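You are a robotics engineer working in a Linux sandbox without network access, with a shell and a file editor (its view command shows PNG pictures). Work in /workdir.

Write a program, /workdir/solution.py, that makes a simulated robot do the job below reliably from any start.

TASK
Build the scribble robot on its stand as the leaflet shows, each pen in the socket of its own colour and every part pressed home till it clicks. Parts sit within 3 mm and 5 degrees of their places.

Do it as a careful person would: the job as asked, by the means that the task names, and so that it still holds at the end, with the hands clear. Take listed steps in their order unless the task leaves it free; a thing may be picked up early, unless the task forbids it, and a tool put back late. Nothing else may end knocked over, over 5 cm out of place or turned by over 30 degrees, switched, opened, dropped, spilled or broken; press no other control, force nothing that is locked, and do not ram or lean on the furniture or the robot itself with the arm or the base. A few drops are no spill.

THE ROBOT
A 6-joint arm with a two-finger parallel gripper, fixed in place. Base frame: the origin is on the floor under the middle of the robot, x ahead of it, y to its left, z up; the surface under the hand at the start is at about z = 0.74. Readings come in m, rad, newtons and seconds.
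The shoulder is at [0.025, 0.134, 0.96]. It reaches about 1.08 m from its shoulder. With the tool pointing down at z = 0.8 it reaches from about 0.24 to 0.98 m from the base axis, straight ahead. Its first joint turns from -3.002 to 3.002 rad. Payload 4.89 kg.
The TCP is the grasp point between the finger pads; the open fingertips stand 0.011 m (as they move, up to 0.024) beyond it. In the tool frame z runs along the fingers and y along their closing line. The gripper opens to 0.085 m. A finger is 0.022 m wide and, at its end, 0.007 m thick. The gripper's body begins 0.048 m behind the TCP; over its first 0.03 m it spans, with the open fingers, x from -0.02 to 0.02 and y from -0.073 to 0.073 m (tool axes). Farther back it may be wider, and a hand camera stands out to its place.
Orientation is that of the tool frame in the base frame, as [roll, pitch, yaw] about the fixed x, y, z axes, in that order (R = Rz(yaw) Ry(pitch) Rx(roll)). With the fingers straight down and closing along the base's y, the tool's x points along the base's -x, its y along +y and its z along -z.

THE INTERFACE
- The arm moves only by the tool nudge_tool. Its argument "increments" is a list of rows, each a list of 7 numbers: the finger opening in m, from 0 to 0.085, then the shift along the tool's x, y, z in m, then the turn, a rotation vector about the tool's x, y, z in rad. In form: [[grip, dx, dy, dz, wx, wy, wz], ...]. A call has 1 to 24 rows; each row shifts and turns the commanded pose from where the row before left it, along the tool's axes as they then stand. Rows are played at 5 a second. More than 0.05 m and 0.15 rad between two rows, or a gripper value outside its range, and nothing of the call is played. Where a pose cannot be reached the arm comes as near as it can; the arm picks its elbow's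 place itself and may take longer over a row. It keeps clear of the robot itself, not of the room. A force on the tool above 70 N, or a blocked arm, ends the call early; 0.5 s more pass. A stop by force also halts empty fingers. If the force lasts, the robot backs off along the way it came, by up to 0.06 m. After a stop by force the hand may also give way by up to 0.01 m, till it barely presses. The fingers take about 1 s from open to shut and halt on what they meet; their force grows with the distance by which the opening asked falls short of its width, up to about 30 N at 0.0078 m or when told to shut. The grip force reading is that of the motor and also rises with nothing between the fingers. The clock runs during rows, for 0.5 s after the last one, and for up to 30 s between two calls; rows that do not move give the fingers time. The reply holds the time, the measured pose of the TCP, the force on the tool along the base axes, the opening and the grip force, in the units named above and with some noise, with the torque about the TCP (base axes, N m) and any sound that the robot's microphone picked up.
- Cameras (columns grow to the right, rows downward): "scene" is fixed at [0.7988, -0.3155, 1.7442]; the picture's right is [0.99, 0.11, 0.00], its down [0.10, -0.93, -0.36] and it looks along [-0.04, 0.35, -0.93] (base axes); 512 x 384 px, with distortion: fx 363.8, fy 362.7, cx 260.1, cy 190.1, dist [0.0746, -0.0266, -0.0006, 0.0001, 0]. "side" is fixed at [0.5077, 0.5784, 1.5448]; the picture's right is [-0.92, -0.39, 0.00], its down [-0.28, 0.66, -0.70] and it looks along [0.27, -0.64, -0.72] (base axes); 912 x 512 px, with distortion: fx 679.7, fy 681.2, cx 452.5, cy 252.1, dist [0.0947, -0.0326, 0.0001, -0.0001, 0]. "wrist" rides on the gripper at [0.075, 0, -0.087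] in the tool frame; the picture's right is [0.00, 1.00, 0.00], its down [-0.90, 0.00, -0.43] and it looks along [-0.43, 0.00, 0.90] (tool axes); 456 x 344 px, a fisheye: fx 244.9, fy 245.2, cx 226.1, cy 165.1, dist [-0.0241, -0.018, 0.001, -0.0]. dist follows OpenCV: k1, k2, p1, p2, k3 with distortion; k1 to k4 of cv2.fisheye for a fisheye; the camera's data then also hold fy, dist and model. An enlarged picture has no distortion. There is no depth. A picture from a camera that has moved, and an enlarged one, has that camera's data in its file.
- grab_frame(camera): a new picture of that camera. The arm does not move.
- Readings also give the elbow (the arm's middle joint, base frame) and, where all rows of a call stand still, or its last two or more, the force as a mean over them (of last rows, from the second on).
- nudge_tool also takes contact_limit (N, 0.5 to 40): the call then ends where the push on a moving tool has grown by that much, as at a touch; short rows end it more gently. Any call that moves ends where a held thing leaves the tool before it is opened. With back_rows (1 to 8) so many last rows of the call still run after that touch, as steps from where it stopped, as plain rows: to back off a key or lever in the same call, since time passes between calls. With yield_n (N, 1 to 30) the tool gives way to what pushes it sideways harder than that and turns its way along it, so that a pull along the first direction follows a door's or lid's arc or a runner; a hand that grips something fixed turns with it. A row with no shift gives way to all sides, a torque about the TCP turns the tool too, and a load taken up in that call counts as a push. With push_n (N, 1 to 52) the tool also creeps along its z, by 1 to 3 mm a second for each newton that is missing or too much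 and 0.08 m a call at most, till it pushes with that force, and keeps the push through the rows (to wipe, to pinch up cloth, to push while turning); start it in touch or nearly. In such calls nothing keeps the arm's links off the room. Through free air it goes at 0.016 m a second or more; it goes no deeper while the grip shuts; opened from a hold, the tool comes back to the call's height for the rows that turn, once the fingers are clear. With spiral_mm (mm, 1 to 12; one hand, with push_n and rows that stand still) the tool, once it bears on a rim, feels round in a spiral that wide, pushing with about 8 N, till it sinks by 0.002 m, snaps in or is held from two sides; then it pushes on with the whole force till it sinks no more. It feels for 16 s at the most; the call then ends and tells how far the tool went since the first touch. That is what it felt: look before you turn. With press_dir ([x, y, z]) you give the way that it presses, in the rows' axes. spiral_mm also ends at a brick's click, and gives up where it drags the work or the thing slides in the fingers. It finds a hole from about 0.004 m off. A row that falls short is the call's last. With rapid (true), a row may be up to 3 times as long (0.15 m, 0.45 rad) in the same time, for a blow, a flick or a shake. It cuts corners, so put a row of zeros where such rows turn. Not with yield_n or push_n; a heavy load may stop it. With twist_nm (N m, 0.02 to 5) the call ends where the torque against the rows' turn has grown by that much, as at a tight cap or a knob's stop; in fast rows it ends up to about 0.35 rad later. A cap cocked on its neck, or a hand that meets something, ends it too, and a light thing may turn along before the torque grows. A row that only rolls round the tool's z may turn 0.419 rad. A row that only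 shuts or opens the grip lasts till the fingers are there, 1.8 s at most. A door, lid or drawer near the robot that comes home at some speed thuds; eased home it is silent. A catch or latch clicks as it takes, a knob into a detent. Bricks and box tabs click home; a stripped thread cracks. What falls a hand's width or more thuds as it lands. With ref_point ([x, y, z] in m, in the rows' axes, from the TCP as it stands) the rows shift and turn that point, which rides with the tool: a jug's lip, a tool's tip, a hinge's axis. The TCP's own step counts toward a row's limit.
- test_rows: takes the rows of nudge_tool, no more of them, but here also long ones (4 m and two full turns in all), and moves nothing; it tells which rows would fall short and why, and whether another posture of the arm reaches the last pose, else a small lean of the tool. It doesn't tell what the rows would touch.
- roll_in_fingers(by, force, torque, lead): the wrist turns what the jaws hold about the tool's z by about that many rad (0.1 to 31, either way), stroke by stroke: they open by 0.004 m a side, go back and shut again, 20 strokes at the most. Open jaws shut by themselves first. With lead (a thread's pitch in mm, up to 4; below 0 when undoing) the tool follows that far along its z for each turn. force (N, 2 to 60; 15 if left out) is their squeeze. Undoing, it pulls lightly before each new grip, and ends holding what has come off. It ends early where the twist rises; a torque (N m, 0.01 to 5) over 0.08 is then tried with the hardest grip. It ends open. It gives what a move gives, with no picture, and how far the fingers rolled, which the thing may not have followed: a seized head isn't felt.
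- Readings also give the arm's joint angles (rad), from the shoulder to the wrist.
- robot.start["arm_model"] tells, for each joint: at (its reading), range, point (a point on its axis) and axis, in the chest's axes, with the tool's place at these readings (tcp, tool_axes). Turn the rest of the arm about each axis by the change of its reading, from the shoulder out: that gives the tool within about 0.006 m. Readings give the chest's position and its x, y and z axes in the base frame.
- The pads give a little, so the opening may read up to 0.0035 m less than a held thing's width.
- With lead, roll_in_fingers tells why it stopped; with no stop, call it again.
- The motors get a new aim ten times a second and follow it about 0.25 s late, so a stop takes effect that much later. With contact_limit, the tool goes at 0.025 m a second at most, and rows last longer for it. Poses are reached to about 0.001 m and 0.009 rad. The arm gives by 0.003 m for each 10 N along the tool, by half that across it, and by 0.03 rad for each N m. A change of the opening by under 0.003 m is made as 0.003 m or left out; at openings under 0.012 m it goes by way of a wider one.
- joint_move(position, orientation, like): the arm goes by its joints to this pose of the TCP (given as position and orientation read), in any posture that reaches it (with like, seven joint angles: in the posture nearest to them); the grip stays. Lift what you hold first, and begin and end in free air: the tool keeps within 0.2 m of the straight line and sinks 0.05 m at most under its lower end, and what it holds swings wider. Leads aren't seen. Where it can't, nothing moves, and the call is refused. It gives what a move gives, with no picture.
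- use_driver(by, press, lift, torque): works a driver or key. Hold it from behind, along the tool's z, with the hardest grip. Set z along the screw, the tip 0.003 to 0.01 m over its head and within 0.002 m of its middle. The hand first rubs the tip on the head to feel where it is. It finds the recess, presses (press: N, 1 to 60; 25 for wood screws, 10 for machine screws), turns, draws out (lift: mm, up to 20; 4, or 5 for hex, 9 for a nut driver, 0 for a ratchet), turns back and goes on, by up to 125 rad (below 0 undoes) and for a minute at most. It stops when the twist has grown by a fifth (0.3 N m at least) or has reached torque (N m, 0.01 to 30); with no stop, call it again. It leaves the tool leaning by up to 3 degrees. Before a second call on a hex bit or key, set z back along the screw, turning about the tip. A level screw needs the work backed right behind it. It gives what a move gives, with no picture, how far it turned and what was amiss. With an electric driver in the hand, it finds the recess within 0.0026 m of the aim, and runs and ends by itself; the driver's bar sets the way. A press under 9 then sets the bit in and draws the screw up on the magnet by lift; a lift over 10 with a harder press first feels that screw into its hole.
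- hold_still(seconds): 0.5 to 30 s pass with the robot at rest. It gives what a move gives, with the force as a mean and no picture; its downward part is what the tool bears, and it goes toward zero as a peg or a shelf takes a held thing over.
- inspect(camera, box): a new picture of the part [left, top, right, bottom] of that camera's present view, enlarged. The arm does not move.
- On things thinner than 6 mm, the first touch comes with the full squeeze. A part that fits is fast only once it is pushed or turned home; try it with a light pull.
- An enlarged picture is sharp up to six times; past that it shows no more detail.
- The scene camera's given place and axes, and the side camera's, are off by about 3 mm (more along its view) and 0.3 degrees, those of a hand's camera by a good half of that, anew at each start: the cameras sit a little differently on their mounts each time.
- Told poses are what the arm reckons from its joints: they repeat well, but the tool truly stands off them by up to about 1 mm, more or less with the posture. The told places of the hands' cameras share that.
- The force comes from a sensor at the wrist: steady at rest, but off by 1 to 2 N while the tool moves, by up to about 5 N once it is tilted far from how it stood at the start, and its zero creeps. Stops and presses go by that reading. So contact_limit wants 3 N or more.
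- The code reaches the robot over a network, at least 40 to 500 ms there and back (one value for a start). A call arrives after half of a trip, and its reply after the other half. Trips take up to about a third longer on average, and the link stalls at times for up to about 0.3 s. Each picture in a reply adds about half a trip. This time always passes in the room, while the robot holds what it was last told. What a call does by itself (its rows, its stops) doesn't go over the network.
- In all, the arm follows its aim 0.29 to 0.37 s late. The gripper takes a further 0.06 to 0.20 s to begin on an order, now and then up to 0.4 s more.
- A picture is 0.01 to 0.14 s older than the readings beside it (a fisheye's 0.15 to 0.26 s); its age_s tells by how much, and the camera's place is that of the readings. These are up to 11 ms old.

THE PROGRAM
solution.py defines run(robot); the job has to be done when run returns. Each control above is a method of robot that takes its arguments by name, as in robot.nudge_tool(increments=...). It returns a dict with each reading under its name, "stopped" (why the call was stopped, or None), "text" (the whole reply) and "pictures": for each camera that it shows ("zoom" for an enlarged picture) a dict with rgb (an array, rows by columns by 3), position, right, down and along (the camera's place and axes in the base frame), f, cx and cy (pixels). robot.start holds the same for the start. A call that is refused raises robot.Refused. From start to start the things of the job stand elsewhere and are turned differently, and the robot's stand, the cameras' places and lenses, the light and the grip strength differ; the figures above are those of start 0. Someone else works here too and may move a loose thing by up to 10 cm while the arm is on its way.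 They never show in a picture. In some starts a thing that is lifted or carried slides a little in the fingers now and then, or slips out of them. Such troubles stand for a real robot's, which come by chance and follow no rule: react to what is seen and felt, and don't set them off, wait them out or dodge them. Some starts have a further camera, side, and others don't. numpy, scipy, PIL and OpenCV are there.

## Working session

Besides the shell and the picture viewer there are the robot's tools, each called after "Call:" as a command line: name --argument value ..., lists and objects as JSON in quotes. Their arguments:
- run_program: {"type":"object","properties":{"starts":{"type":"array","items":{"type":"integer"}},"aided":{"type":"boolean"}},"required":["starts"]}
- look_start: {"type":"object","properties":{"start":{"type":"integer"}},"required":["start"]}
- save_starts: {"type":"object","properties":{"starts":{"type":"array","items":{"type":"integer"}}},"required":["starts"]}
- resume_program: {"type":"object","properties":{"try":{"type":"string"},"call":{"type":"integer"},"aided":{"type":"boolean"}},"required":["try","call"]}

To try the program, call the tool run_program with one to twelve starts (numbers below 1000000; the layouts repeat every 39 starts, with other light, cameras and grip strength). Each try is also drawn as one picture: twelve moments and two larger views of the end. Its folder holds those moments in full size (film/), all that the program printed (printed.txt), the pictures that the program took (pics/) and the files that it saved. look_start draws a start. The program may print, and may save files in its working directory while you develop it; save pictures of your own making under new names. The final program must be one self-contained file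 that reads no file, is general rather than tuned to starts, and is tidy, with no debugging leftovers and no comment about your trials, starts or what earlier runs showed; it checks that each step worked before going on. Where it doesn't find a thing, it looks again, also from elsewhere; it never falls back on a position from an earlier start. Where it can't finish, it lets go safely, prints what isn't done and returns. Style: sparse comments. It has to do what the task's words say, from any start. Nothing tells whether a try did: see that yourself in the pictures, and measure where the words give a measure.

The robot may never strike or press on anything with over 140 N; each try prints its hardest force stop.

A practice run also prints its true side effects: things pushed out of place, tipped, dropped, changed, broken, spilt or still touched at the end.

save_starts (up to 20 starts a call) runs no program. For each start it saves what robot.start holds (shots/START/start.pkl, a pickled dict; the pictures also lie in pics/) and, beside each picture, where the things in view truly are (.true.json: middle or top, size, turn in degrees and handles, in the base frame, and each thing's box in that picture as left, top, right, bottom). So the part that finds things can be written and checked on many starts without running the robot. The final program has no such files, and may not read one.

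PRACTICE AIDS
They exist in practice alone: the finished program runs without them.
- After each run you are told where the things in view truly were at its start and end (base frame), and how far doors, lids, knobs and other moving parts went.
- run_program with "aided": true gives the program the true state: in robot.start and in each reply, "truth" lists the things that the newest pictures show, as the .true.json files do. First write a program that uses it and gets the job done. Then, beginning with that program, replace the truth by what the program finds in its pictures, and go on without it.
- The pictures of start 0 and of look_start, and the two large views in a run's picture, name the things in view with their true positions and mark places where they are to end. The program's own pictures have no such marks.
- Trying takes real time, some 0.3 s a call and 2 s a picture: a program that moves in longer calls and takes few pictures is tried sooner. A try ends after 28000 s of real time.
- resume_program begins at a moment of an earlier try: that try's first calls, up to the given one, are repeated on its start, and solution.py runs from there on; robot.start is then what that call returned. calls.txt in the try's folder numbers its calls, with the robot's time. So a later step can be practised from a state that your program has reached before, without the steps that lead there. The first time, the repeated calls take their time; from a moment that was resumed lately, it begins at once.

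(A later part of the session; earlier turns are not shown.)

View /workdir/v/a.png

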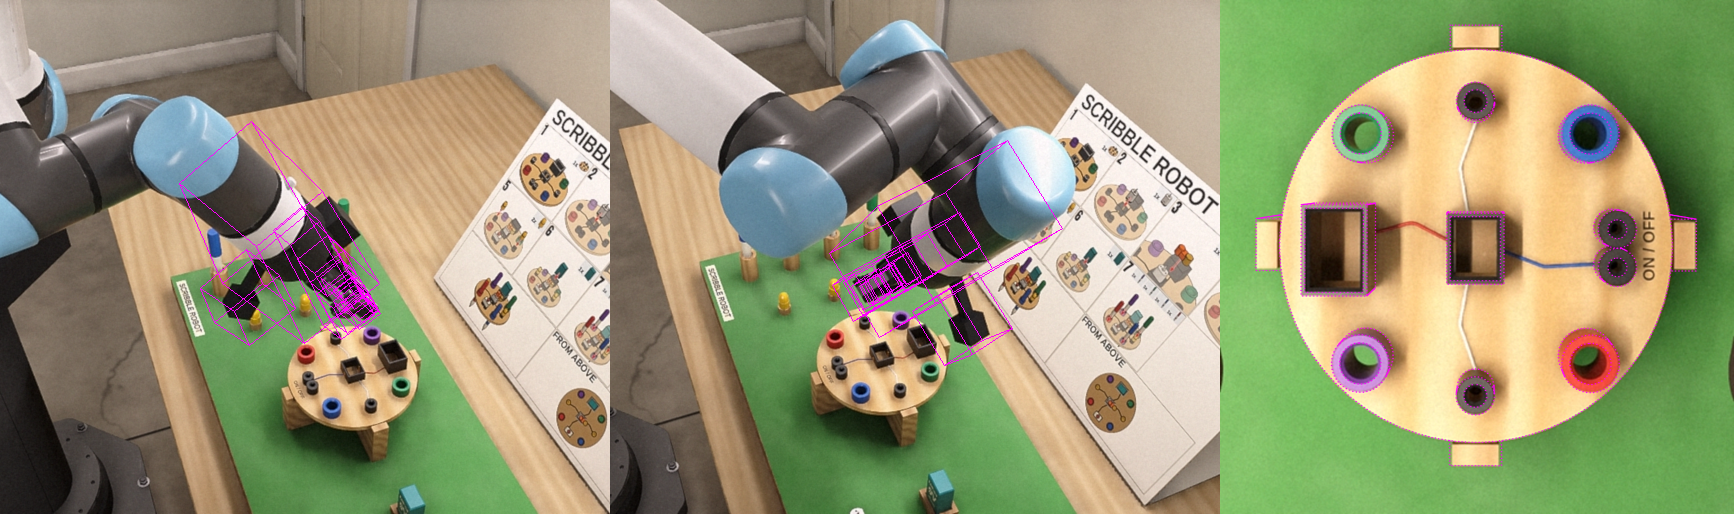

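```bash
cd /workdir && ls && wc -l m/*.py && cat mk.sh && cat m/a_geom.py m/b_fit.py
```

```text
cal012.pkl
deckfit.pkl
final.py
fitdeck.py
fitparts.py
m
mk.sh
mont.py
ortho0.py
ov.py
pics
runs
shots
show.py
solution.py
src
start0
t_col.py
t_deck.py
t_dims.py
t_find.py
t_green.py
t_grip.py
t_lib.py
t_paint.py
t_survey.py
v
  198 m/a_geom.py
  175 m/b_fit.py
  101 m/c_kit.py
  119 m/d_arm.py
  347 m/e_build.py
   29 m/x_drops.py
   17 m/x_hyst.py
   30 m/x_shapes.py
   13 m/y_drop.py
   84 m/z_dev.py
 1113 total
#!/bin/bash
cd /workdir; cat m/[a-e]_*.py > final.py
if [ "$1" = final ]; then cp final.py solution.py; else cat final.py m/z_dev.py "$@" > solution.py; fi
python3 -c "import ast;ast.parse(open('/workdir/solution.py').read())"
"""Builds the scribble robot. Lengths are in mm, poses are 4 x 4 matrices."""
from dataclasses import dataclass
from functools import cached_property

import cv2
import numpy as np
from numpy.linalg import inv, norm
from scipy.optimize import least_squares
from scipy.spatial.transform import Rotation

UP = np.array([0.0, 0.0, 1.0])


# ---------------------------------------------------------------- poses

def pose(t=(0, 0, 0), w=(0, 0, 0)):
    T = np.eye(4)
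    T[:3, :3] = Rotation.from_rotvec(np.array(w, float)).as_matrix()
    T[:3, 3] = t
    return T


def shift(x=0.0, y=0.0, z=0.0):
    return pose((x, y, z))


def turn(x=0.0, y=0.0, z=0.0):
    return pose(w=(x, y, z))


def placed(T, t):
    T = T.copy()
    T[:3, 3] = t
    return T


def apply(T, points):
    return np.asarray(points, float) @ T[:3, :3].T + T[:3, 3]


def rotvec(T):
    return Rotation.from_matrix(T[:3, :3]).as_rotvec()


def heading(T):
    return np.arctan2(T[1, 0], T[0, 0])


def lean(T):
    return np.arccos(np.clip(T[2, 2], -1, 1))


def pointing_down(t, yaw, tilt=0.0):
    return pose(t, (0, 0, yaw)) @ turn(x=np.pi) @ turn(y=tilt)


def between(A, B, s):
    return placed(A @ pose(w=s * rotvec(inv(A) @ B)), A[:3, 3] + s * (B[:3, 3] - A[:3, 3]))


def lattice(*axes):
    return np.stack(np.meshgrid(*axes, indexing="ij"), -1).reshape(-1, len(axes)).astype(float)


def span(reach, step):
    n = int(np.ceil(reach / step))
    return np.arange(-n, n + 1) * step


# ---------------------------------------------------------------- shapes

def disc(r, n=32):
    a = (np.arange(n) + 0.5) * 2 * np.pi / n
    return r * np.stack([np.cos(a), np.sin(a)], 1)


def rect(a, b):
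    return np.array([[a, b], [-a, b], [-a, -b], [a, -b]]) / 2


def flatted(r, half):
    a = np.linspace(-1, 1, 10) * np.arcsin(half / r)
    arc = r * np.stack([np.cos(a), np.sin(a)], 1)
    return np.vstack([arc, -arc])


class Solid:
    """A convex body lofted through outlines at rising heights, with marks on its top."""

    def __init__(self, rings, at=(0, 0), paint=None, marks=()):
        def lifted(outline, z):
            return np.c_[outline + at, np.full(len(outline), z)]

        def flat(x):
            return x.reshape(-1, 3)

        V = np.array([lifted(outline, z) for z, outline in rings])
        onward = np.roll(V, -1, 1)
        sides = np.cross(onward[:-1] - V[:-1], V[1:] - V[:-1])
        sides /= norm(sides, axis=2, keepdims=True)
        cap = np.broadcast_to(UP, V[:1].shape)
        faces = np.concatenate([-cap, sides, cap])
        edges = [np.stack([V, onward, faces[:-1], faces[1:]]),
                 np.stack([V[:-1], V[1:], sides, np.roll(sides, 1, 1)])]
        for outline in marks:
            M = lifted(outline, rings[-1][0])
            edges.append(np.stack([M, np.roll(M, -1, 0), 0 * M + UP, 0 * M + UP]))
        self.a, self.b, self.left, self.right = np.hstack([e.reshape(4, -1, 3) for e in edges])
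        self.sharp = (self.left * self.right).sum(1) < 0.85
        self.sharp[len(self.a) - sum(map(len, marks)):] = True
        self.normals = np.vstack([flat(sides), UP, -UP])
        self.offsets = np.r_[(flat(sides) * flat(V[:-1])).sum(1), V[-1, 0, 2], -V[0, 0, 2]]
        self.corners, self.paint, self.rings = flat(V), paint, V

    def hides(self, points, eye):
        near = points @ self.normals.T - self.offsets + 0.05
        far = eye @ self.normals.T - self.offsets + 0.05
        t = near / (near - far + 1e-12)
        enter = np.where(near > 0, np.where(far > 0, 2, t), 0).max(1)
        leave = np.where((near <= 0) & (far > 0), t, 1).min(1)
        return enter < leave

    def outline(self, eye, gap):
        """Evenly spaced points, and their directions, on the edges that face the eye."""
        front1 = ((eye - self.a) * self.left).sum(1) > 0
        front2 = ((eye - self.a) * self.right).sum(1) > 0
        shown = (front1 != front2) | (self.sharp & front1)
        a, along = self.a[shown], (self.b - self.a)[shown]
        length = norm(along, axis=1)
        ends = np.cumsum(length)
        s = np.arange(gap / 2, length.sum(), gap)
        i = np.searchsorted(ends, s)
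        direction = along[i] / length[i, None]
        return a[i] + direction * (s - ends[i] + length[i])[:, None], direction

    @cached_property
    def skin(self):
        """Points spread over the surface, and the outward normal at each."""
        low, high = self.corners.min(0), self.corners.max(0)
        step = np.clip(norm(high - low) / 14, 0.8, 4)
        P = lattice(*[np.linspace(a, b, int((b - a) / step) + 3)[1:-1] for a, b in zip(low, high)])
        height = P @ self.normals.T - self.offsets
        face, height = height.argmax(1), height.max(1)
        keep = (height < 0) & (height > -1.2 * step)
        N = self.normals[face[keep]]
        return P[keep] - N * height[keep, None], N


def cylinder(r, z0, z1, bevel=0.0, **more):
    top = [(z1, disc(r - bevel))] if bevel else []
    return Solid([(z0, disc(r)), (z1 - bevel, disc(r))] + top, **more)


def lathe(*profile, **more):
    return Solid([(z, disc(r)) for z, r in profile], **more)


def block(a, b, z0, z1, bevel=0.0, **more):
    top = [(z1, rect(a - 2 * bevel, b - 2 * bevel))] if bevel else []
    return Solid([(z0, rect(a, b)), (z1 - bevel, rect(a, b))] + top, **more)


def unhidden(points, eye, bodies, own=None):
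    """Which points no solid of the (solids, pose) pairs hides."""
    free = np.ones(len(points), bool)
    for solids, T in bodies:
        back = inv(T)
        P, E = apply(back, points), apply(back, eye)
        for solid in solids:
            if solid is not own and free.any():
                free[free] = ~solid.hides(P[free], E)
    return free


def visible_edges(solids, T, eye, gap, blockers=()):
    found = []
    for solid in solids:
        P, D = solid.outline(apply(inv(T), eye), gap)
        world = apply(T, P)
        free = unhidden(world, eye, [(solids, T)], solid) & unhidden(world, eye, blockers)
        found.append(np.stack([P[free], D[free]]))
    return np.hstack(found)


def visible_paint(solids, T, eye, blockers=(), count=24):
    found = []
    for solid in solids:
        if solid.paint:
            P, N = solid.skin
            sight = apply(inv(T), eye) - P
            P = P[(sight * N).sum(1) > 0.35 * norm(sight, axis=1)]
            P = P[np.random.default_rng(0).permutation(len(P))[:3 * count]]
            world = apply(T, P)
            P = P[unhidden(world, eye, [(solids, T)], solid) & unhidden(world, eye, blockers)]
            if len(P) > 2:
                found.append((solid.paint, P[:count]))
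    return found


# ---------------------------------------------------------------- pictures

def sample(image, q):
    flat = np.asarray(q, "f4").reshape(-1, 2)
    rows = np.pad(flat, ((0, -len(flat) % 1024), (0, 0))).reshape(-1, 1024, 2)
    values = cv2.remap(image, rows, None, cv2.INTER_LINEAR).reshape(-1, *image.shape[2:])
    return values[:len(flat)].reshape(*q.shape[:-1], *image.shape[2:])


# hue from and to (degrees), saturation from and to, brightness from and to
PAINTS = {
    "board": (85, 130, 0.2, 0.7, 0.1, 2), "wood": (20, 55, 0.15, 0.55, 0.3, 2),
    "white": (-99, 400, -1, 0.22, 0.33, 2), "black": (-99, 400, -1, 2, -1, 0.36),
    "red": (-15, 14, 0.38, 2, 0.12, 2), "orange": (14, 35, 0.54, 2, 0.15, 2),
    "yellow": (36, 62, 0.6, 2, 0.15, 2), "green": (133, 160, 0.33, 2, 0.1, 2),
    "teal": (159, 202, 0.3, 2, 0.1, 2), "blue": (206, 240, 0.38, 2, 0.12, 2),
    "purple": (248, 305, 0.28, 2, 0.12, 2),
}


def camera_pose(picture):
    T = np.eye(4)
    T[:3] = np.array([picture[k] for k in ("right", "down", "along", "position")], float).T
    T[:3, 3] *= 1000
    return T


class View:
    def __init__(self, picture, T=None, balance=1.0):
        self.picture = picture
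        self.T = camera_pose(picture) if T is None else T
        self.rgb = picture["rgb"].astype("f4")
        self.size = np.array(self.rgb.shape[1::-1])
        self.balance = balance
        self.paints = {}

    @property
    def eye(self):
        return self.T[:3, 3]

    def project(self, points, T=None):
        c = self.picture
        q = apply(inv(self.T if T is None else T), points)
        depth = np.maximum(q[..., 2], 1e-3)
        x, y = q[..., 0] / depth, q[..., 1] / depth
        if c.get("model") == "fisheye":
            r = np.hypot(x, y) + 1e-12
            a = np.arctan(r)
            s = a * np.polyval([*c["dist"][::-1], 1], a * a) / r
            x, y = x * s, y * s
        elif "dist" in c:
            k1, k2, _, _, k3 = c["dist"]
            s = np.polyval([k3, k2, k1, 1], np.minimum(x * x + y * y, 1.5))
            x, y = x * s, y * s
        return np.stack([c["f"] * x + c["cx"], c.get("fy", c["f"]) * y + c["cy"]], -1)

    def shows(self, q):
        return ((q > 3) & (q < self.size - 4)).all(-1)

    def pixels_per_mm(self, point):
        return self.picture["f"] / max(apply(inv(self.T), point)[2], 1.0)

    def across(self, points, directions):
        """Where edge points lie in the picture, and the edges' normals there."""
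        q = self.project(points)
        n = (self.project(points + 0.1 * directions) - q)[:, ::-1] * [1, -1]
        return q, n / (norm(n, axis=1, keepdims=True) + 1e-12)

    @cached_property
    def smooth(self):
        return cv2.GaussianBlur(self.rgb, (0, 0), 0.7)

    @cached_property
    def hsv(self):
        hsv = cv2.cvtColor((self.smooth * self.balance / 255).astype("f4"), cv2.COLOR_RGB2HSV)
        hsv[..., 0] = (hsv[..., 0] + 30) % 360 - 30
        return hsv

    def paint(self, name):
        """How well each pixel fits a paint, from 0 to 1."""
        if name not in self.paints:
            low, high = np.reshape(PAINTS[name], (3, 2)).T
            inside = np.minimum(self.hsv - low, high - self.hsv) / (8, 0.12, 0.1) + 0.5
            self.paints[name] = np.clip(inside, 0, 1).prod(2).astype("f4")
        return self.paints[name]

    def edge_maps(self, scale):
        """The strength of edges in eight directions, from 0 to 1, in a shrunken picture."""
        small = cv2.resize(self.rgb, None, fx=scale, fy=scale, interpolation=cv2.INTER_AREA)
        gy, gx = np.gradient(cv2.GaussianBlur(small, (0, 0), 0.7), axis=(0, 1))
        g = np.array([norm(gx * np.cos(a) + gy * np.sin(a), axis=2) for a in np.arange(8) * np.pi / 8])
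        g = np.maximum(g - np.roll(g, 4, 0), 0)
        return (g / (g + 10)).astype("f4")

    def nearest_edges(self, q, n, reach):
        d = span(reach + 1.5, 0.5)
        line = q[:, None] + d[:, None] * n[:, None]
        side = n[:, None, ::-1] * [1, -1]
        profile = sum(sample(self.smooth, line + k * side) for k in (-1, 0, 1)) / 3
        g = norm(profile[:, 2:] - profile[:, :-2], axis=2)
        before, g, after, d = g[:, :-2], g[:, 1:-1], g[:, 2:], d[2:-2]
        merit = np.sqrt(g) * ((g >= before) & (g > after) & (g > 3)) * np.exp(-1.4 * (d / reach) ** 2)
        best = np.arange(len(q)), merit.argmax(1)
        before, g, after = before[best], g[best], after[best]
        offset = d[best[1]] + 0.25 * (before - after) / np.minimum(before - 2 * g + after, -1e-6)
        weight = np.minimum(g / 12, 1) * (merit[best] > 0) * self.shows(q)
        return q + np.clip(offset, -reach - 1, reach + 1)[:, None] * n, weight


def match(view, solids, poses, offsets, step, blockers=(), painted=True):
    """The best of the poses, each tried at all offsets, by paint and edges; with its score."""
    zoom = view.pixels_per_mm(apply(poses[0], solids[0].corners.mean(0)))
    scale = min(1.0, 1.3 / (step * zoom))
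    maps = view.edge_maps(scale)
    best = poses[0], 0.0
    for T in poses:
        P, D = visible_edges(solids, T, view.eye, 3 / (zoom * scale), blockers)
        paint = np.ones(len(offsets))
        if painted:
            paint = np.mean([sample(view.paint(name), view.project(apply(T, points) + offsets[:, None])).mean(1)
                             for name, points in visible_paint(solids, T, view.eye, blockers)] or [0 * paint], 0)
        likely = np.flatnonzero(paint > 0.6 * max(paint.max(), best[1]))
        if len(P) < 8 or not len(likely):
            continue
        every = max(1, len(P) // 150)
        P, D = apply(T, P[::every]), D[::every] @ T[:3, :3].T
        n = view.across(P, D)[1]
        way = np.round(np.arctan2(n[:, 1], n[:, 0]) * 8 / np.pi).astype(int) % 8
        q = (view.project(P + offsets[likely, None]) + 0.5) * scale - 0.5
        edges = sum(sample(maps[k], q[:, way == k]).sum(1) for k in set(way)) / len(P)
        score = np.sqrt(paint[likely] * edges)
        if score.max() > best[1]:
            best = shift(*offsets[likely[score.argmax()]]) @ T, float(score.max())
    return best


def fit(view, solids, T, sigma, frame=None, blockers=(), reach=1.2):
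    """Lays the model's edges on the picture's; gives the pose and the share of edges met.

    sigma says how far the pose may stray along and about the axes of frame.
    """
    frame = T if frame is None else frame
    local, zoom = inv(frame) @ T, view.pixels_per_mm(frame[:3, 3])

    def body(x):
        return frame @ pose(*np.reshape(x * sigma, (2, 3))) @ local

    def misses(x):
        return ((view.project(apply(body(x), P)) - q) * n).sum(1)

    x, unit = np.zeros(6), np.eye(6)
    for pixels in [*np.geomspace(max(reach * zoom, 2.5), 2.5, 5), 2.0, 2.0]:
        B = body(x)
        P, D = visible_edges(solids, B, view.eye, 4 / zoom, blockers)
        q, n = view.across(apply(B, P), D @ B[:3, :3].T)
        shown = view.shows(q)
        if shown.sum() < 12:
            return T, 0.0
        P, n = P[shown], n[shown]
        q, weight = view.nearest_edges(q[shown], n, pixels)
        r, step = misses(x), np.zeros(6)
        J = np.stack([(misses(x + 1e-3 * e) - r) * 1e3 for e in unit], 1)
        for _ in range(8):
            w = 0.1 * weight / (1 + ((r + J @ step) / (0.35 * pixels)) ** 2) ** 2
            step = -np.linalg.solve(J.T @ (J * w[:, None]) + unit, J.T @ (w * r) + x)
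        x = x + step
    return body(x), float(np.mean((weight > 0.3) & (np.abs(r + J @ step) < 1.2)))


def from_above(view, paint, xs, ys, z):
    """A paint's map, drawn on a level grid at height z."""
    q = view.project(lattice(xs, ys, [z]).reshape(len(xs), len(ys), 3))
    return sample(view.paint(paint), q) * view.shows(q)
```

```bash
cd /workdir && cat m/c_kit.py m/d_arm.py
```

```text
# ---------------------------------------------------------------- the kit

TABLE, BOARD_THICKNESS, STAND = 740.0, 25.0, 59.0
PEN_SOCKETS = {"purple": (-42, 42), "green": (42, 42), "blue": (42, -42), "red": (-42, -42)}

# The deck's frame lies on its top, with y toward the battery's socket.
DECK = [
    Solid([(-10, disc(75, 96)), (0, disc(75, 96))], paint="wood"),
    block(25.8, 20.8, 0, 13, marks=[rect(23.3, 18.3)]),
    block(32.3, 23.3, 0, 20, at=(0, 50), marks=[rect(29.8, 20.8)]),
    *[cylinder(7, 0, 11, at=(x, 0), paint="black", marks=[disc(4.2)]) for x in (-54, 54)],
    *[cylinder(7, 0, 11, at=(x, -52), paint="black", marks=[disc(3.45)]) for x in (-7, 7)],
    *[cylinder(10.5, 0, 12, at=at, paint=c, marks=[disc(7.5)]) for c, at in PEN_SOCKETS.items()],
]


@dataclass
class Kind:
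    solids: list        # in a frame that lies on the board while the part is in its holder
    turns: int          # how many turns about z look alike; 0 if it is round
    width: float        # between the fingers
    tips: float         # height of the fingertips on it
    nose: float         # height of the end that goes in first
    depth: float        # how far that end goes in
    holder: list
    play: float = 0.003     # how far it may lean in its holder

    @property
    def rest(self):
        """How far it has to rise to come free of its holder."""
        return max([s.corners[:, 2].max() - self.nose for s in self.holder] + [0]) + 5


CAN, CAN_END = flatted(10, 7.5), flatted(9.2, 6.7)
MOTOR = Kind([
    Solid([(24.2, CAN), (25, CAN_END)], paint="white", marks=[disc(1.05, 12) + (x, 0) for x in (-6.2, 6.2)]),
    Solid([(5, CAN), (24.2, CAN)]), Solid([(0, CAN_END), (0.8, CAN), (5, CAN)]),
    cylinder(3, 25, 26.9), cylinder(1, 26.9, 34.1),
], 2, 15, 15.5, 0, 13, [])
WEIGHT = Kind([
    cylinder(6, 10.6, 22.6, 1, paint="orange"), cylinder(6.5, 11.6, 22.6, 0.7, at=(17.9, 0), paint="yellow"),
    block(10.4, 11.9, 12.8, 20.5, at=(9.7, 0), paint="orange"),
], 1, 12, 11.5, 10.6, 6.5, [cylinder(4, 0, 10.5, at=(x, 0)) for x in (0, 18)])
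SWITCH = Kind([
    block(26, 16, 12.1, 24.5, 0.8, paint="white"), cylinder(5, 24.5, 28.5, 0.8, paint="red"),
    *[cylinder(2, 3, 12.1, at=(x, 0)) for x in (-7, 7)],
], 2, 16, 13, 3, 8, [cylinder(7, 0, 11, at=(x, 0)) for x in (-7, 7)])
LAMP = Kind([
    cylinder(7, 10.8, 21.8, 0.6, paint="yellow"),
    lathe((21.8, 6.5), (26.5, 6.35), (30.3, 5.6), (30.9, 5.15), (33.5, 2.55), paint="yellow"),
    cylinder(2.75, 2.3, 10.8),
], 0, 14, 12.5, 2, 9, [cylinder(8.2, 0, 10.5)])
BATTERY = Kind([block(26.5, 17.5, 2.8, 48, 1.2, paint="teal")], 2, 17.5, 26, 0, 20, [block(37.7, 28.7, 0, 10)])


def pen(colour):
    return Kind([
        lathe((70, 8), (104, 8), (108, 7), paint=colour), cylinder(6, 40, 70, paint="white"),
        cylinder(6, 30, 40), lathe((0, 1.3), (18.2, 6), (30, 6)),
    ], 0, 16, 82, 0, 70, [cylinder(11.5, 0, 41.9)], 0.04)


def finger_reach(gap):
    return np.sqrt(57 ** 2 - max(gap / 2 - 5, 0) ** 2) - 32.7


def fingers(gap):
    tip, solids = finger_reach(gap), []
    for side in (-1, 1):
        solids.append(block(22.6, 7.6, tip - 38, tip + 0.3, at=(0, side * (gap / 2 + 3.5))))
        solids.append(block(28, 40, -60, tip - 12, at=(0, side * (gap / 2 + 24))))
    return solids


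# ---------------------------------------------------------------- finding things

def find_deck(view):
    """The deck is a wooden disc on the green board; its sockets tell how it is turned."""
    z, cell = TABLE + BOARD_THICKNESS + STAND, 4
    xs, ys = np.arange(100, 1250, cell), np.arange(-750, 750, cell)
    r = norm(lattice(span(112, cell), span(112, cell)), axis=1).reshape(57, 57)

    def mean(paint, mask):
        return cv2.filter2D(from_above(view, paint, xs, ys, z), -1, mask / mask.sum())

    merit = mean("wood", r < 72) * mean("board", (r > 82) & (r < 112)) ** 2
    i, j = np.unravel_index(merit.argmax(), merit.shape)
    poses = [pose((xs[i], ys[j], z), (0, 0, a)) for a in np.radians(np.arange(0, 360, 6))]
    return match(view, DECK, poses, lattice(span(14, 2), span(14, 2), [0]), 2)


def spots(view, paint, centre, z, count):
    """The places near the deck where a paint shows most, taken to lie at height z."""
    xs, ys = centre[0] + span(420, 2), centre[1] + span(420, 2)
    share = from_above(view, paint, xs, ys, z)
    share = cv2.GaussianBlur(share, (0, 0), 2.5) - cv2.GaussianBlur(share, (0, 0), 15)
    peak = (share == cv2.dilate(share, np.ones((13, 13)))) & (share > 0.12)
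    i, j = np.nonzero(peak)
    return [np.array([xs[i[k]], ys[j[k]], z]) for k in np.argsort(-share[i, j])[:count]]


# ---------------------------------------------------------------- the arm

class Trouble(Exception):
    """A step did not work and has to be taken up again."""


def tool_pose(reading):
    T = np.eye(4)
    T[:3, :3] = Rotation.from_euler("xyz", reading["orientation"]).as_matrix()
    return placed(T, np.array(reading["position"]) * 1000)


class Kinematics:
    def __init__(self, start):
        model, chest = start["arm_model"], np.array(start["chest axes"])
        self.used = norm(model["axis"], axis=1) > 0.5
        self.zero = np.array(model["at"])[self.used]
        self.limits = np.array(model["range"])[self.used].T
        self.points = (np.array(model["point"])[self.used] @ chest + start["chest position"]) * 1000
        self.axes = np.array(model["axis"])[self.used] @ chest
        self.tool = tool_pose(start)

    def forward(self, q):
        T, points, axes = np.eye(4), [], []
        for point, axis, angle in zip(self.points, self.axes, q - self.zero):
            points.append(apply(T, point))
            axes.append(T[:3, :3] @ axis)
            T = T @ pose(point, axis * angle) @ shift(*-point)
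        return T @ self.tool, np.array(points), np.array(axes)

    def solve(self, goal):
        """Joint angles for a pose in the arm's first posture; None if it is out of reach."""
        q = self.zero.copy()
        for _ in range(50):
            T, points, axes = self.forward(q)
            miss = np.r_[goal[:3, 3] - T[:3, 3], 300 * rotvec(goal @ inv(T))]
            if norm(miss) < 0.3:
                q[5] = (q[5] + np.pi) % (2 * np.pi) - np.pi
                inside = (q > self.limits[0] + 0.06).all() and (q < self.limits[1] - 0.06).all()
                return q if inside and q[2] > 0.3 and abs(np.sin(q[4])) > 0.3 else None
            J = np.c_[np.cross(axes, T[:3, 3] - points), 300 * axes].T
            step = J.T @ np.linalg.solve(J @ J.T + 100 * np.eye(6), miss)
            q += step * min(1, 0.4 / np.abs(step).max())
            q[2] = max(q[2], 0.05)
        return None


class Arm:
    """Keeps track of the commanded pose (aim) as well as the measured one (T)."""

    def __init__(self, robot):
        self.robot = robot
        self.kinematics = Kinematics(robot.start)
        self.clicks, self.opening, self.balance = 0, 85.0, 1.0
        self.take(robot.start)
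        self.aim = self.T
        self.lens = robot.grab_frame(camera="wrist")["pictures"]["wrist"]
        self.told_mount = self.mount = inv(self.T) @ camera_pose(self.lens)

    def take(self, reading):
        self.T = tool_pose(reading)
        self.gap = reading["finger_gap"] * 1000
        self.force = np.array(reading["contact_force"])
        self.joints = np.array(reading["joint angles"])[self.kinematics.used]
        self.clicks += any("heard" in line and ("snap" in line or "click" in line)
                           for line in reading["text"].splitlines())
        return not reading["stopped"]

    def nudge(self, steps, **options):
        rows = [[self.opening / 1000, *(S[:3, 3] / 1000).tolist(), *rotvec(S).tolist()] for S in steps]
        return self.take(self.robot.nudge_tool(increments=rows, **options))

    def move(self, *goals, speed=35.0, rest=0, **options):
        """Goes through the poses in straight lines; False if something stopped it."""
        path = [self.aim]
        for goal in goals:
            start = path[-1]
            rows = max(norm(goal[:3, 3] - start[:3, 3]) / speed, norm(rotvec(inv(start) @ goal)) / 0.13)
            rows = int(rows) + 1
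            path += [between(start, goal, (i + 1) / rows) for i in range(rows)]
        path += path[-1:] * rest
        for i in range(0, len(path) - 1, 24):
            leg = path[i:i + 25]
            arrived = self.nudge([inv(A) @ B for A, B in zip(leg, leg[1:])], **options)
            self.aim = leg[-1]
            if not arrived:
                line = [between(A, B, s) for A, B in zip(leg, leg[1:]) for s in np.linspace(0, 1, 40)]
                self.aim = min(line, key=lambda L: norm(L[:3, 3] - self.T[:3, 3]))
                return False
        if not options and norm(self.force) < 4:
            if norm(self.aim[:3, 3] - self.T[:3, 3]) > 1.5:
                self.aim = placed(self.aim, self.T[:3, 3])
            if norm(rotvec(inv(self.aim) @ self.T)) > 0.015:
                self.aim = placed(self.T, self.aim[:3, 3])
        return True

    def jaws(self, opening):
        self.opening = opening
        self.nudge([np.eye(4)] * 2)

    def hand(self):
        return fingers(self.gap), self.T

    def look(self, around=None, radius=0.0):
        """A picture of the wrist camera: the whole view, or an enlarged one round some points."""
        if around is None:
            reply = self.robot.grab_frame(camera="wrist")
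        else:
            whole, around = View(self.lens, self.T @ self.mount), np.reshape(around, (-1, 3))
            q, margin = whole.project(around), radius * whole.pixels_per_mm(around.mean(0))
            middle = (q.min(0) + q.max(0)) / 2
            half = np.clip(np.ptp(q, axis=0).max() / 2 + margin, 38, 125)
            middle = np.clip(middle, half, whole.size - half)
            reply = self.robot.inspect(camera="wrist", box=[int(v) for v in (*middle - half, *middle + half)])
        picture = reply["pictures"]["wrist" if around is None else "zoom"]
        self.T = placed(camera_pose(picture) @ inv(self.told_mount), self.T[:3, 3])
        return View(picture, self.T @ self.mount, self.balance)
```

```bash
cd /workdir && cat m/e_build.py
```

```text
# ---------------------------------------------------------------- the job

@dataclass
class Part:
    name: str
    kind: Kind
    seat: np.ndarray            # its place in the deck's frame
    T: np.ndarray = None        # where it was last seen
    fitted: bool = False


def leaflet_steps():
    return [
        Part("motor", MOTOR, shift()),
        Part("weight", WEIGHT, shift(z=17)),
        Part("switch", SWITCH, shift(y=-52)),
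        Part("first lamp", LAMP, shift(x=54)),
        Part("second lamp", LAMP, shift(x=-54)),
        Part("battery", BATTERY, shift(y=50)),
        *[Part(f"{c} pen", pen(c), shift(*at, -58)) for c, at in PEN_SOCKETS.items()],
    ]


def corners(solids):
    return np.vstack([s.corners for s in solids])


def surface(solids):
    return np.vstack([corners(solids)] + [s.skin[0] for s in solids])


def upright(T):
    return pose(T[:3, 3], (0, 0, heading(T)))


def hand_boxes(gap):
    """Boxes round the hand in the tool's frame, each as its low and high corner."""
    tip, y = finger_reach(gap), gap / 2
    finger = np.array([[(-11, y, tip - 38), (11, y + 7, tip)],
                       [(-14, y + 2, tip - 50), (14, y + 22, tip - 14)],
                       [(-20, y + 2, -50), (20, y + 40, tip - 42)]])
    body = [[(-20, -73, -80), (20, 73, -48)], [(-45, -73, -200), (45, 73, -78)],
            [(40, -25, -125), (100, 25, -70)]]
    return np.sort(np.vstack([finger, finger * (1, -1, 1), body]), axis=1)


class Builder:
    def __init__(self, robot):
        self.robot, self.arm = robot, Arm(robot)
        self.parts = leaflet_steps()
        self.deck = self.board = None
        self.holders = []           # points in the board's frame
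        self.held = self.grip = None    # the part in the hand, and its pose in the tool's frame

    # ---- keeping clear

    def obstacles(self, without=None):
        clouds = [apply(self.deck, surface(DECK)), *[apply(self.board, h) for h in self.holders]]
        for part in self.parts:
            if part is not without and part is not self.held and part.T is not None:
                clouds.append(apply(self.deck @ part.seat if part.fitted else part.T, surface(part.kind.solids)))
        return np.vstack(clouds)

    def clearance(self, T, boxes, cloud):
        P = apply(inv(T), cloud)
        P = P[norm(P, axis=1) < 240][:, None]
        outside = np.maximum(boxes[:, 0] - P, P - boxes[:, 1]).max(2)
        z = T[2, :3]
        lowest = T[2, 3] + np.minimum(boxes[:, 0] * z, boxes[:, 1] * z).sum(1).min()
        return min(outside.min(initial=99), lowest - self.board[2, 3])

    def travel(self, goal):
        """Goes up, across and down to a pose, no higher than it takes to keep clear."""
        arm, kinematics = self.arm, self.arm.kinematics
        joints = kinematics.solve(goal)
        if joints is None:
            raise Trouble("a pose is out of reach")
        start = arm.aim
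        middle = between(start, goal, 0.5)
        if abs(joints[5] - arm.joints[5]) > 2:
            middle = placed(kinematics.forward((joints + arm.joints) / 2)[0], middle[:3, 3])
        boxes = hand_boxes(max(arm.opening, arm.gap))
        if self.held:
            P = apply(self.grip, corners(self.held.kind.solids))
            boxes = np.vstack([boxes, [[P.min(0), P.max(0)]]])
        cloud = self.obstacles()
        for rise in range(0, 250, 8):
            floor = min(start[2, 3], goal[2, 3]) + rise
            A, M, B = [shift(z=max(0, floor - T[2, 3])) @ T for T in (start, middle, goal)]
            steps = np.linspace(0, 1, int(norm(A[:3, 3] - B[:3, 3]) / 30 + 3 * norm(rotvec(inv(A) @ B))) + 2)
            line = (between(P, Q, s) for P, Q in ((A, M), (M, B)) for s in steps)
            if all(self.clearance(T, boxes, cloud) > 12 for T in line):
                break
        way = [A] * bool(A[2, 3] > start[2, 3] + 1) * 2 + [M, B] + [B, goal] * bool(B[2, 3] > goal[2, 3] + 1)
        if not arm.move(*way, rest=2):
            raise Trouble("the arm was stopped on its way")

    # ---- looking

    def fitted_bodies(self):
        return [(p.kind.solids, self.deck @ p.seat) for p in self.parts if p.fitted]

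    def hand_bodies(self):
        return [self.arm.hand()] + ([(self.held.kind.solids, self.arm.T @ self.grip)] if self.held else [])

    def measure_deck(self, around=None, radius=88.0, reach=6.0):
        """Fits the deck anew in a close picture; False if it is not about where it was."""
        view = self.arm.look(self.deck[:3, 3] if around is None else around, radius)
        hidden = self.hand_bodies() + self.fitted_bodies()
        poses = [self.deck @ turn(z=a) for a in span(reach / 80, 0.02)]
        step = reach / 6
        T, score = match(view, DECK, poses, lattice(span(reach, step), span(reach, step), [0]), step, hidden)
        T, share = fit(view, DECK, T, (3, 3, 3, 0.01, 0.01, 0.03), blockers=hidden, reach=1.5 * step)
        if share > 0.6:
            self.deck = T
        return share > 0.6

    def vantage(self, x, y, yaw):
        """Looks down on a place, across a line at the given yaw and from the robot's side."""
        yaw = yaw + np.pi / 2 * (1 if np.sin(yaw) * x - np.cos(yaw) * y > 0 else -1)
        T = pointing_down((x, y, TABLE + 315), yaw) @ shift(x=25)
        while self.arm.kinematics.solve(T) is None and norm(T[:2, 3]) > 400:
            T = placed(T, T[:3, 3] * (0.97, 0.97, 1))
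        if self.board is None:
            self.arm.move(T, rest=2)
        else:
            self.travel(T)
        return self.arm.look()

    def locate_deck(self):
        """Finds the deck from afar, and ends above it."""
        def guesses():
            if self.deck is not None:
                yield *self.deck[:2, 3], heading(self.board)
            else:
                T, score = max((find_deck(View(p)) for p in self.robot.start["pictures"].values()),
                               key=lambda found: found[1])
                if score > 0.3:
                    yield *T[:2, 3], heading(T)
            for x, y in ((720, 0), (450, 0), (650, 350), (650, -350)):
                yield x, y, np.pi / 2

        for x, y, yaw in guesses():
            T, score = find_deck(self.vantage(x, y, yaw))
            if score > 0.3 and norm(T[:2, 3] - (x, y)) + 100 * abs(np.sin(heading(T) - yaw)) > 35:
                T, score = find_deck(self.vantage(*T[:2, 3], heading(T)))
            if score > 0.35:
                before, self.deck = self.deck, T
                if self.measure_deck(reach=9) or self.measure_deck(reach=18):
                    self.board = upright(self.deck) @ shift(0, -10, -STAND)
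                    return
                self.deck = before
        raise Trouble("the deck was not found")

    def calibrate(self):
        """Works out the camera's true place on the hand, and its colour cast, from views of the deck."""
        arm = self.arm
        seen = [(arm.T, inv(arm.T @ arm.mount) @ self.deck)]
        for yaw, tilt, height in ((heading(arm.T), 0, 110), (heading(self.deck), 0.45, 165),
                                  (heading(self.deck), 0, 110)):
            T = pointing_down(self.deck[:3, 3] + height * UP, yaw, tilt) @ shift(x=-5)
            if arm.kinematics.solve(T) is not None:
                self.travel(T)
                if self.measure_deck(reach=9):
                    seen.append((arm.T, inv(arm.T @ arm.mount) @ self.deck))
        if len(seen) < 3:
            raise Trouble("the deck was not seen from enough sides")
        marks = np.c_[disc(40, 4), np.zeros(4)]

        def misses(x):
            mount, deck = arm.mount @ pose(x[:3], x[3:6]), self.deck @ pose(x[6:9], x[9:])
            off = [(apply(tool @ mount @ view, marks) - apply(deck, marks)) / (0.15, 0.15, 0.3)
                   for tool, view in seen]
            return np.r_[np.ravel(off), x[:3] / 2.5, x[3:6] / 0.005]

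        x = least_squares(misses, np.zeros(12), x_scale="jac").x
        arm.mount, self.deck = arm.mount @ pose(x[:3], x[3:6]), self.deck @ pose(x[6:9], x[9:])
        self.board = upright(self.deck) @ shift(0, -10, -STAND)
        view = arm.look(self.deck[:3, 3], 88)
        wood = np.median(sample(view.rgb, view.project(apply(self.deck, lattice(span(45, 3), span(45, 3), [0])))), 0)
        arm.balance = np.array([1.175, 1, 0.78]) * wood[1] / wood

    def overview(self):
        self.locate_deck()
        return [self.arm.look(apply(self.board, (x, 0, 30)), 150) for x in (-190, 190)]

    def standing(self, kind, views):
        """Places on the board where a part of this kind seems to stand, the likeliest first."""
        key, found = kind.solids[0], []
        middle = key.corners.mean(0)
        yaws = np.radians(np.arange(-90, 360 / kind.turns - 90, 15)) if kind.turns else [0]
        for view in views:
            for spot in spots(view, key.paint, self.deck[:3, 3], self.board[2, 3] + middle[2], 12):
                x, y, _ = apply(inv(self.board), spot)
                if abs(x) < 300 and abs(y) < 145 and norm(spot[:2] - self.deck[:2, 3]) > 85:
                    poses = [self.board @ pose((x, y, 0), (0, 0, a)) for a in yaws]
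                    T, score = match(view, kind.solids, poses, lattice(span(16, 1.3), span(16, 1.3), [0]), 1.3)
                    ring = apply(T, np.c_[disc(30), np.full(32, middle[2])])
                    found.append((T, score * (1 - sample(view.paint(key.paint), view.project(ring)).mean()) ** 2))
        return found

    def survey(self, views):
        loose = [p for p in self.parts if not p.fitted and p is not self.held]
        for part in loose:
            part.T = None
        found = [(score, part, T) for part in loose for T, score in self.standing(part.kind, views)]
        for score, part, T in sorted(found, key=lambda f: -f[0]):
            taken = [p.T[:3, 3] for p in loose if p.T is not None]
            if part.T is None and score > 0.35 and all(norm(T[:3, 3] - t) > 14 for t in taken):
                part.T = T

    # ---- taking a part

    def plan(self, part):
        """A grasp (the tool's pose in the part's frame) and a seat that are in reach and clear."""
        kind, solve = part.kind, self.arm.kinematics.solve
        cloud, boxes = self.obstacles(without=part), hand_boxes(kind.width + 14)
        options = lattice([0, np.pi] if kind.turns else np.radians(np.arange(-150, 181, 30)), span(0.7, 0.07))
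        for spin, tilt in sorted(options, key=lambda o: abs(o[0]) / 3 + abs(o[1])):
            grasp = (pointing_down((0, 0, kind.tips + 8 * abs(np.sin(tilt))), spin, tilt)
                     @ shift(z=-finger_reach(kind.width)))
            pick, put = part.T @ grasp, self.deck @ part.seat @ grasp
            ends = pick, put, pick @ shift(z=-45), shift(z=60) @ pick, shift(z=kind.depth + 40) @ put
            if all(solve(T) is not None for T in ends) and all(
                    self.clearance(T, boxes, cloud) > 0.3 for T in ends[:3]):
                return grasp
        raise Trouble("no grasp is in reach")

    def measure_part(self, part, reach=6.0):
        kind, T = part.kind, part.T
        view = self.arm.look(apply(T, corners(kind.solids[:3])), reach + 3)
        hidden = [self.arm.hand(), (kind.holder, T)]
        poses = [T @ turn(z=a) for a in (span(0.3, 0.05) if kind.turns else [0])]
        T, score = match(view, kind.solids, poses, lattice(span(reach, 0.6), span(reach, 0.6), [0]), 0.6, hidden)
        hidden[1] = kind.holder, T
        T, _ = match(view, kind.solids, [T], lattice(span(1.5, 0.25), span(1.5, 0.25), [0]), 0.25, hidden, False)
        sigma = 2, 2, 0.15, kind.play, kind.play, 0.1 if kind.turns else 1e-4
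        T, share = fit(view, kind.solids, T, sigma, blockers=hidden, reach=1.0 if kind.play > 0.01 else 0.5)
        if score < 0.45 or share < 0.45:
            raise Trouble("it is not where it was seen")
        part.T = T

    def measure_grip(self, hidden=(), doubt=False):
        """Finds how the part now sits in the fingers: as before, or slid and turned between the pads."""
        arm, kind = self.arm, self.held.kind
        if abs(arm.gap - kind.width) > 2:
            raise Trouble("it is not in the fingers")
        T, hidden = arm.T @ self.grip, [arm.hand(), *hidden]
        view = arm.look(apply(T, corners(kind.solids)), 7)
        pads = pointing_down(apply(arm.T, (0, 0, 16)), heading(arm.T))
        offsets = lattice([0], span(1.5, 0.25), span(0.5, 0.25)) @ pads[:3, :3].T
        T, _ = match(view, kind.solids, [T], offsets, 0.25, hidden, False)
        T, share = fit(view, kind.solids, T, (0.15, 1, 0.3, 0.01, 0.006, 0.03), pads, hidden, 0.4)
        poses = [pads @ turn(y=a) @ inv(pads) @ T for a in span(0.4, 0.02)]
        offsets = lattice(span(1.8, 0.6), [0], np.arange(-6, 12, 0.3)) @ pads[:3, :3].T
        slid, _ = match(view, kind.solids, poses, offsets, 0.3, hidden, False)
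        slid, better = fit(view, kind.solids, slid, (0.6, 1, 2, 0.01, 0.03, 0.03), pads, hidden, 0.5)
        self.grip = inv(arm.T) @ (slid if better > share + (-0.03 if doubt else 0.08) else T)

    def fetch(self, part):
        arm, kind = self.arm, part.kind
        grasp = self.plan(part)
        arm.opening = kind.width + 30
        self.travel(part.T @ grasp @ shift(z=-45))
        self.measure_part(part)
        arm.opening = kind.width + 14
        arm.move(part.T @ grasp @ shift(z=-20))
        if not arm.move(part.T @ grasp, contact_limit=5):
            raise Trouble("the fingers met something")
        arm.jaws(0)
        self.held, self.grip = part, inv(arm.T) @ part.T
        self.measure_grip([(kind.holder, part.T)])
        if not arm.move(shift(z=kind.rest + 4) @ arm.aim, contact_limit=12):
            raise Trouble("it did not come out of its holder")

    # ---- putting it in

    def off_seat(self):
        """The held part's pose in the frame of its seat."""
        return inv(self.deck @ self.held.seat) @ self.arm.T @ self.grip

    def over_seat(self, height):
        """The tool's pose that has the held part this high above its seat."""
        return self.deck @ self.held.seat @ shift(z=height) @ inv(self.grip)

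    def steer(self, height):
        """Brings the nose over its socket, as closely as the arm's steps of about 1 mm allow."""
        arm, nose = self.arm, (0, 0, self.held.kind.nose)
        goal = self.over_seat(height)
        arm.move(goal, rest=1)
        for _ in range(4):
            miss = (apply(goal @ self.grip, nose) - apply(arm.T @ self.grip, nose))[:2]
            if np.abs(miss).max() < 0.58:
                break
            arm.move(shift(*(0.7 * miss * (np.abs(miss) > 0.5))) @ arm.aim, rest=1)

    def insert(self, part):
        arm, kind = self.arm, part.kind
        socket = apply(self.deck @ part.seat, (0, 0, kind.nose + kind.depth))
        self.travel(self.over_seat(kind.depth + 20))
        self.measure_deck(socket, 60)
        self.measure_grip()
        for attempt in range(4):
            arm.move(self.over_seat(kind.depth + 6), rest=1)
            self.measure_deck(socket, 60, 2)
            self.measure_grip(doubt=attempt > 0)
            self.steer(kind.depth + 3)
            clicks = arm.clicks
            arm.move(shift(z=-kind.depth - 5) @ arm.aim, contact_limit=4)
            if self.off_seat()[2, 3] > kind.depth - 3:
                arm.move(shift(z=-6) @ arm.aim, speed=2, contact_limit=6)
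            if self.off_seat()[2, 3] < kind.depth - 3:
                break
            arm.move(shift(z=8) @ arm.aim, speed=8)
        else:
            raise Trouble("it did not enter its socket")
        for force in (13, 19, 25, 31):
            if arm.clicks == clicks:
                arm.move(shift(z=-self.off_seat()[2, 3] - 12) @ arm.aim, speed=3, contact_limit=force)
        if arm.clicks == clicks:
            raise Trouble("it did not click")
        arm.jaws(kind.width + 12)
        self.held, part.fitted = None, True
        arm.move(arm.aim @ shift(z=-45))
        part.T = self.deck @ part.seat
        self.check(part)

    def check(self, part):
        view = self.arm.look(apply(part.T, corners(part.kind.solids[:3])), 8)
        hidden = [self.arm.hand(), (DECK, self.deck)]
        T, _ = match(view, part.kind.solids, [part.T], lattice(span(1, 0.25), span(1, 0.25), [0]), 0.25, hidden, False)
        fit(view, part.kind.solids, T, (1, 1, 0.1, 0.005, 0.005, 0.03 if part.kind.turns else 1e-4), blockers=hidden, reach=0.5)

    def build(self):
        self.locate_deck()
        self.calibrate()
        self.survey(self.overview())
        self.holders = [apply(inv(self.board) @ p.T, surface(p.kind.holder))
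                        for p in self.parts if p.kind.holder and p.T is not None]
        for part in self.parts:
            self.fetch(part)
            self.insert(part)


def run(robot):
    Builder(robot).build()
```

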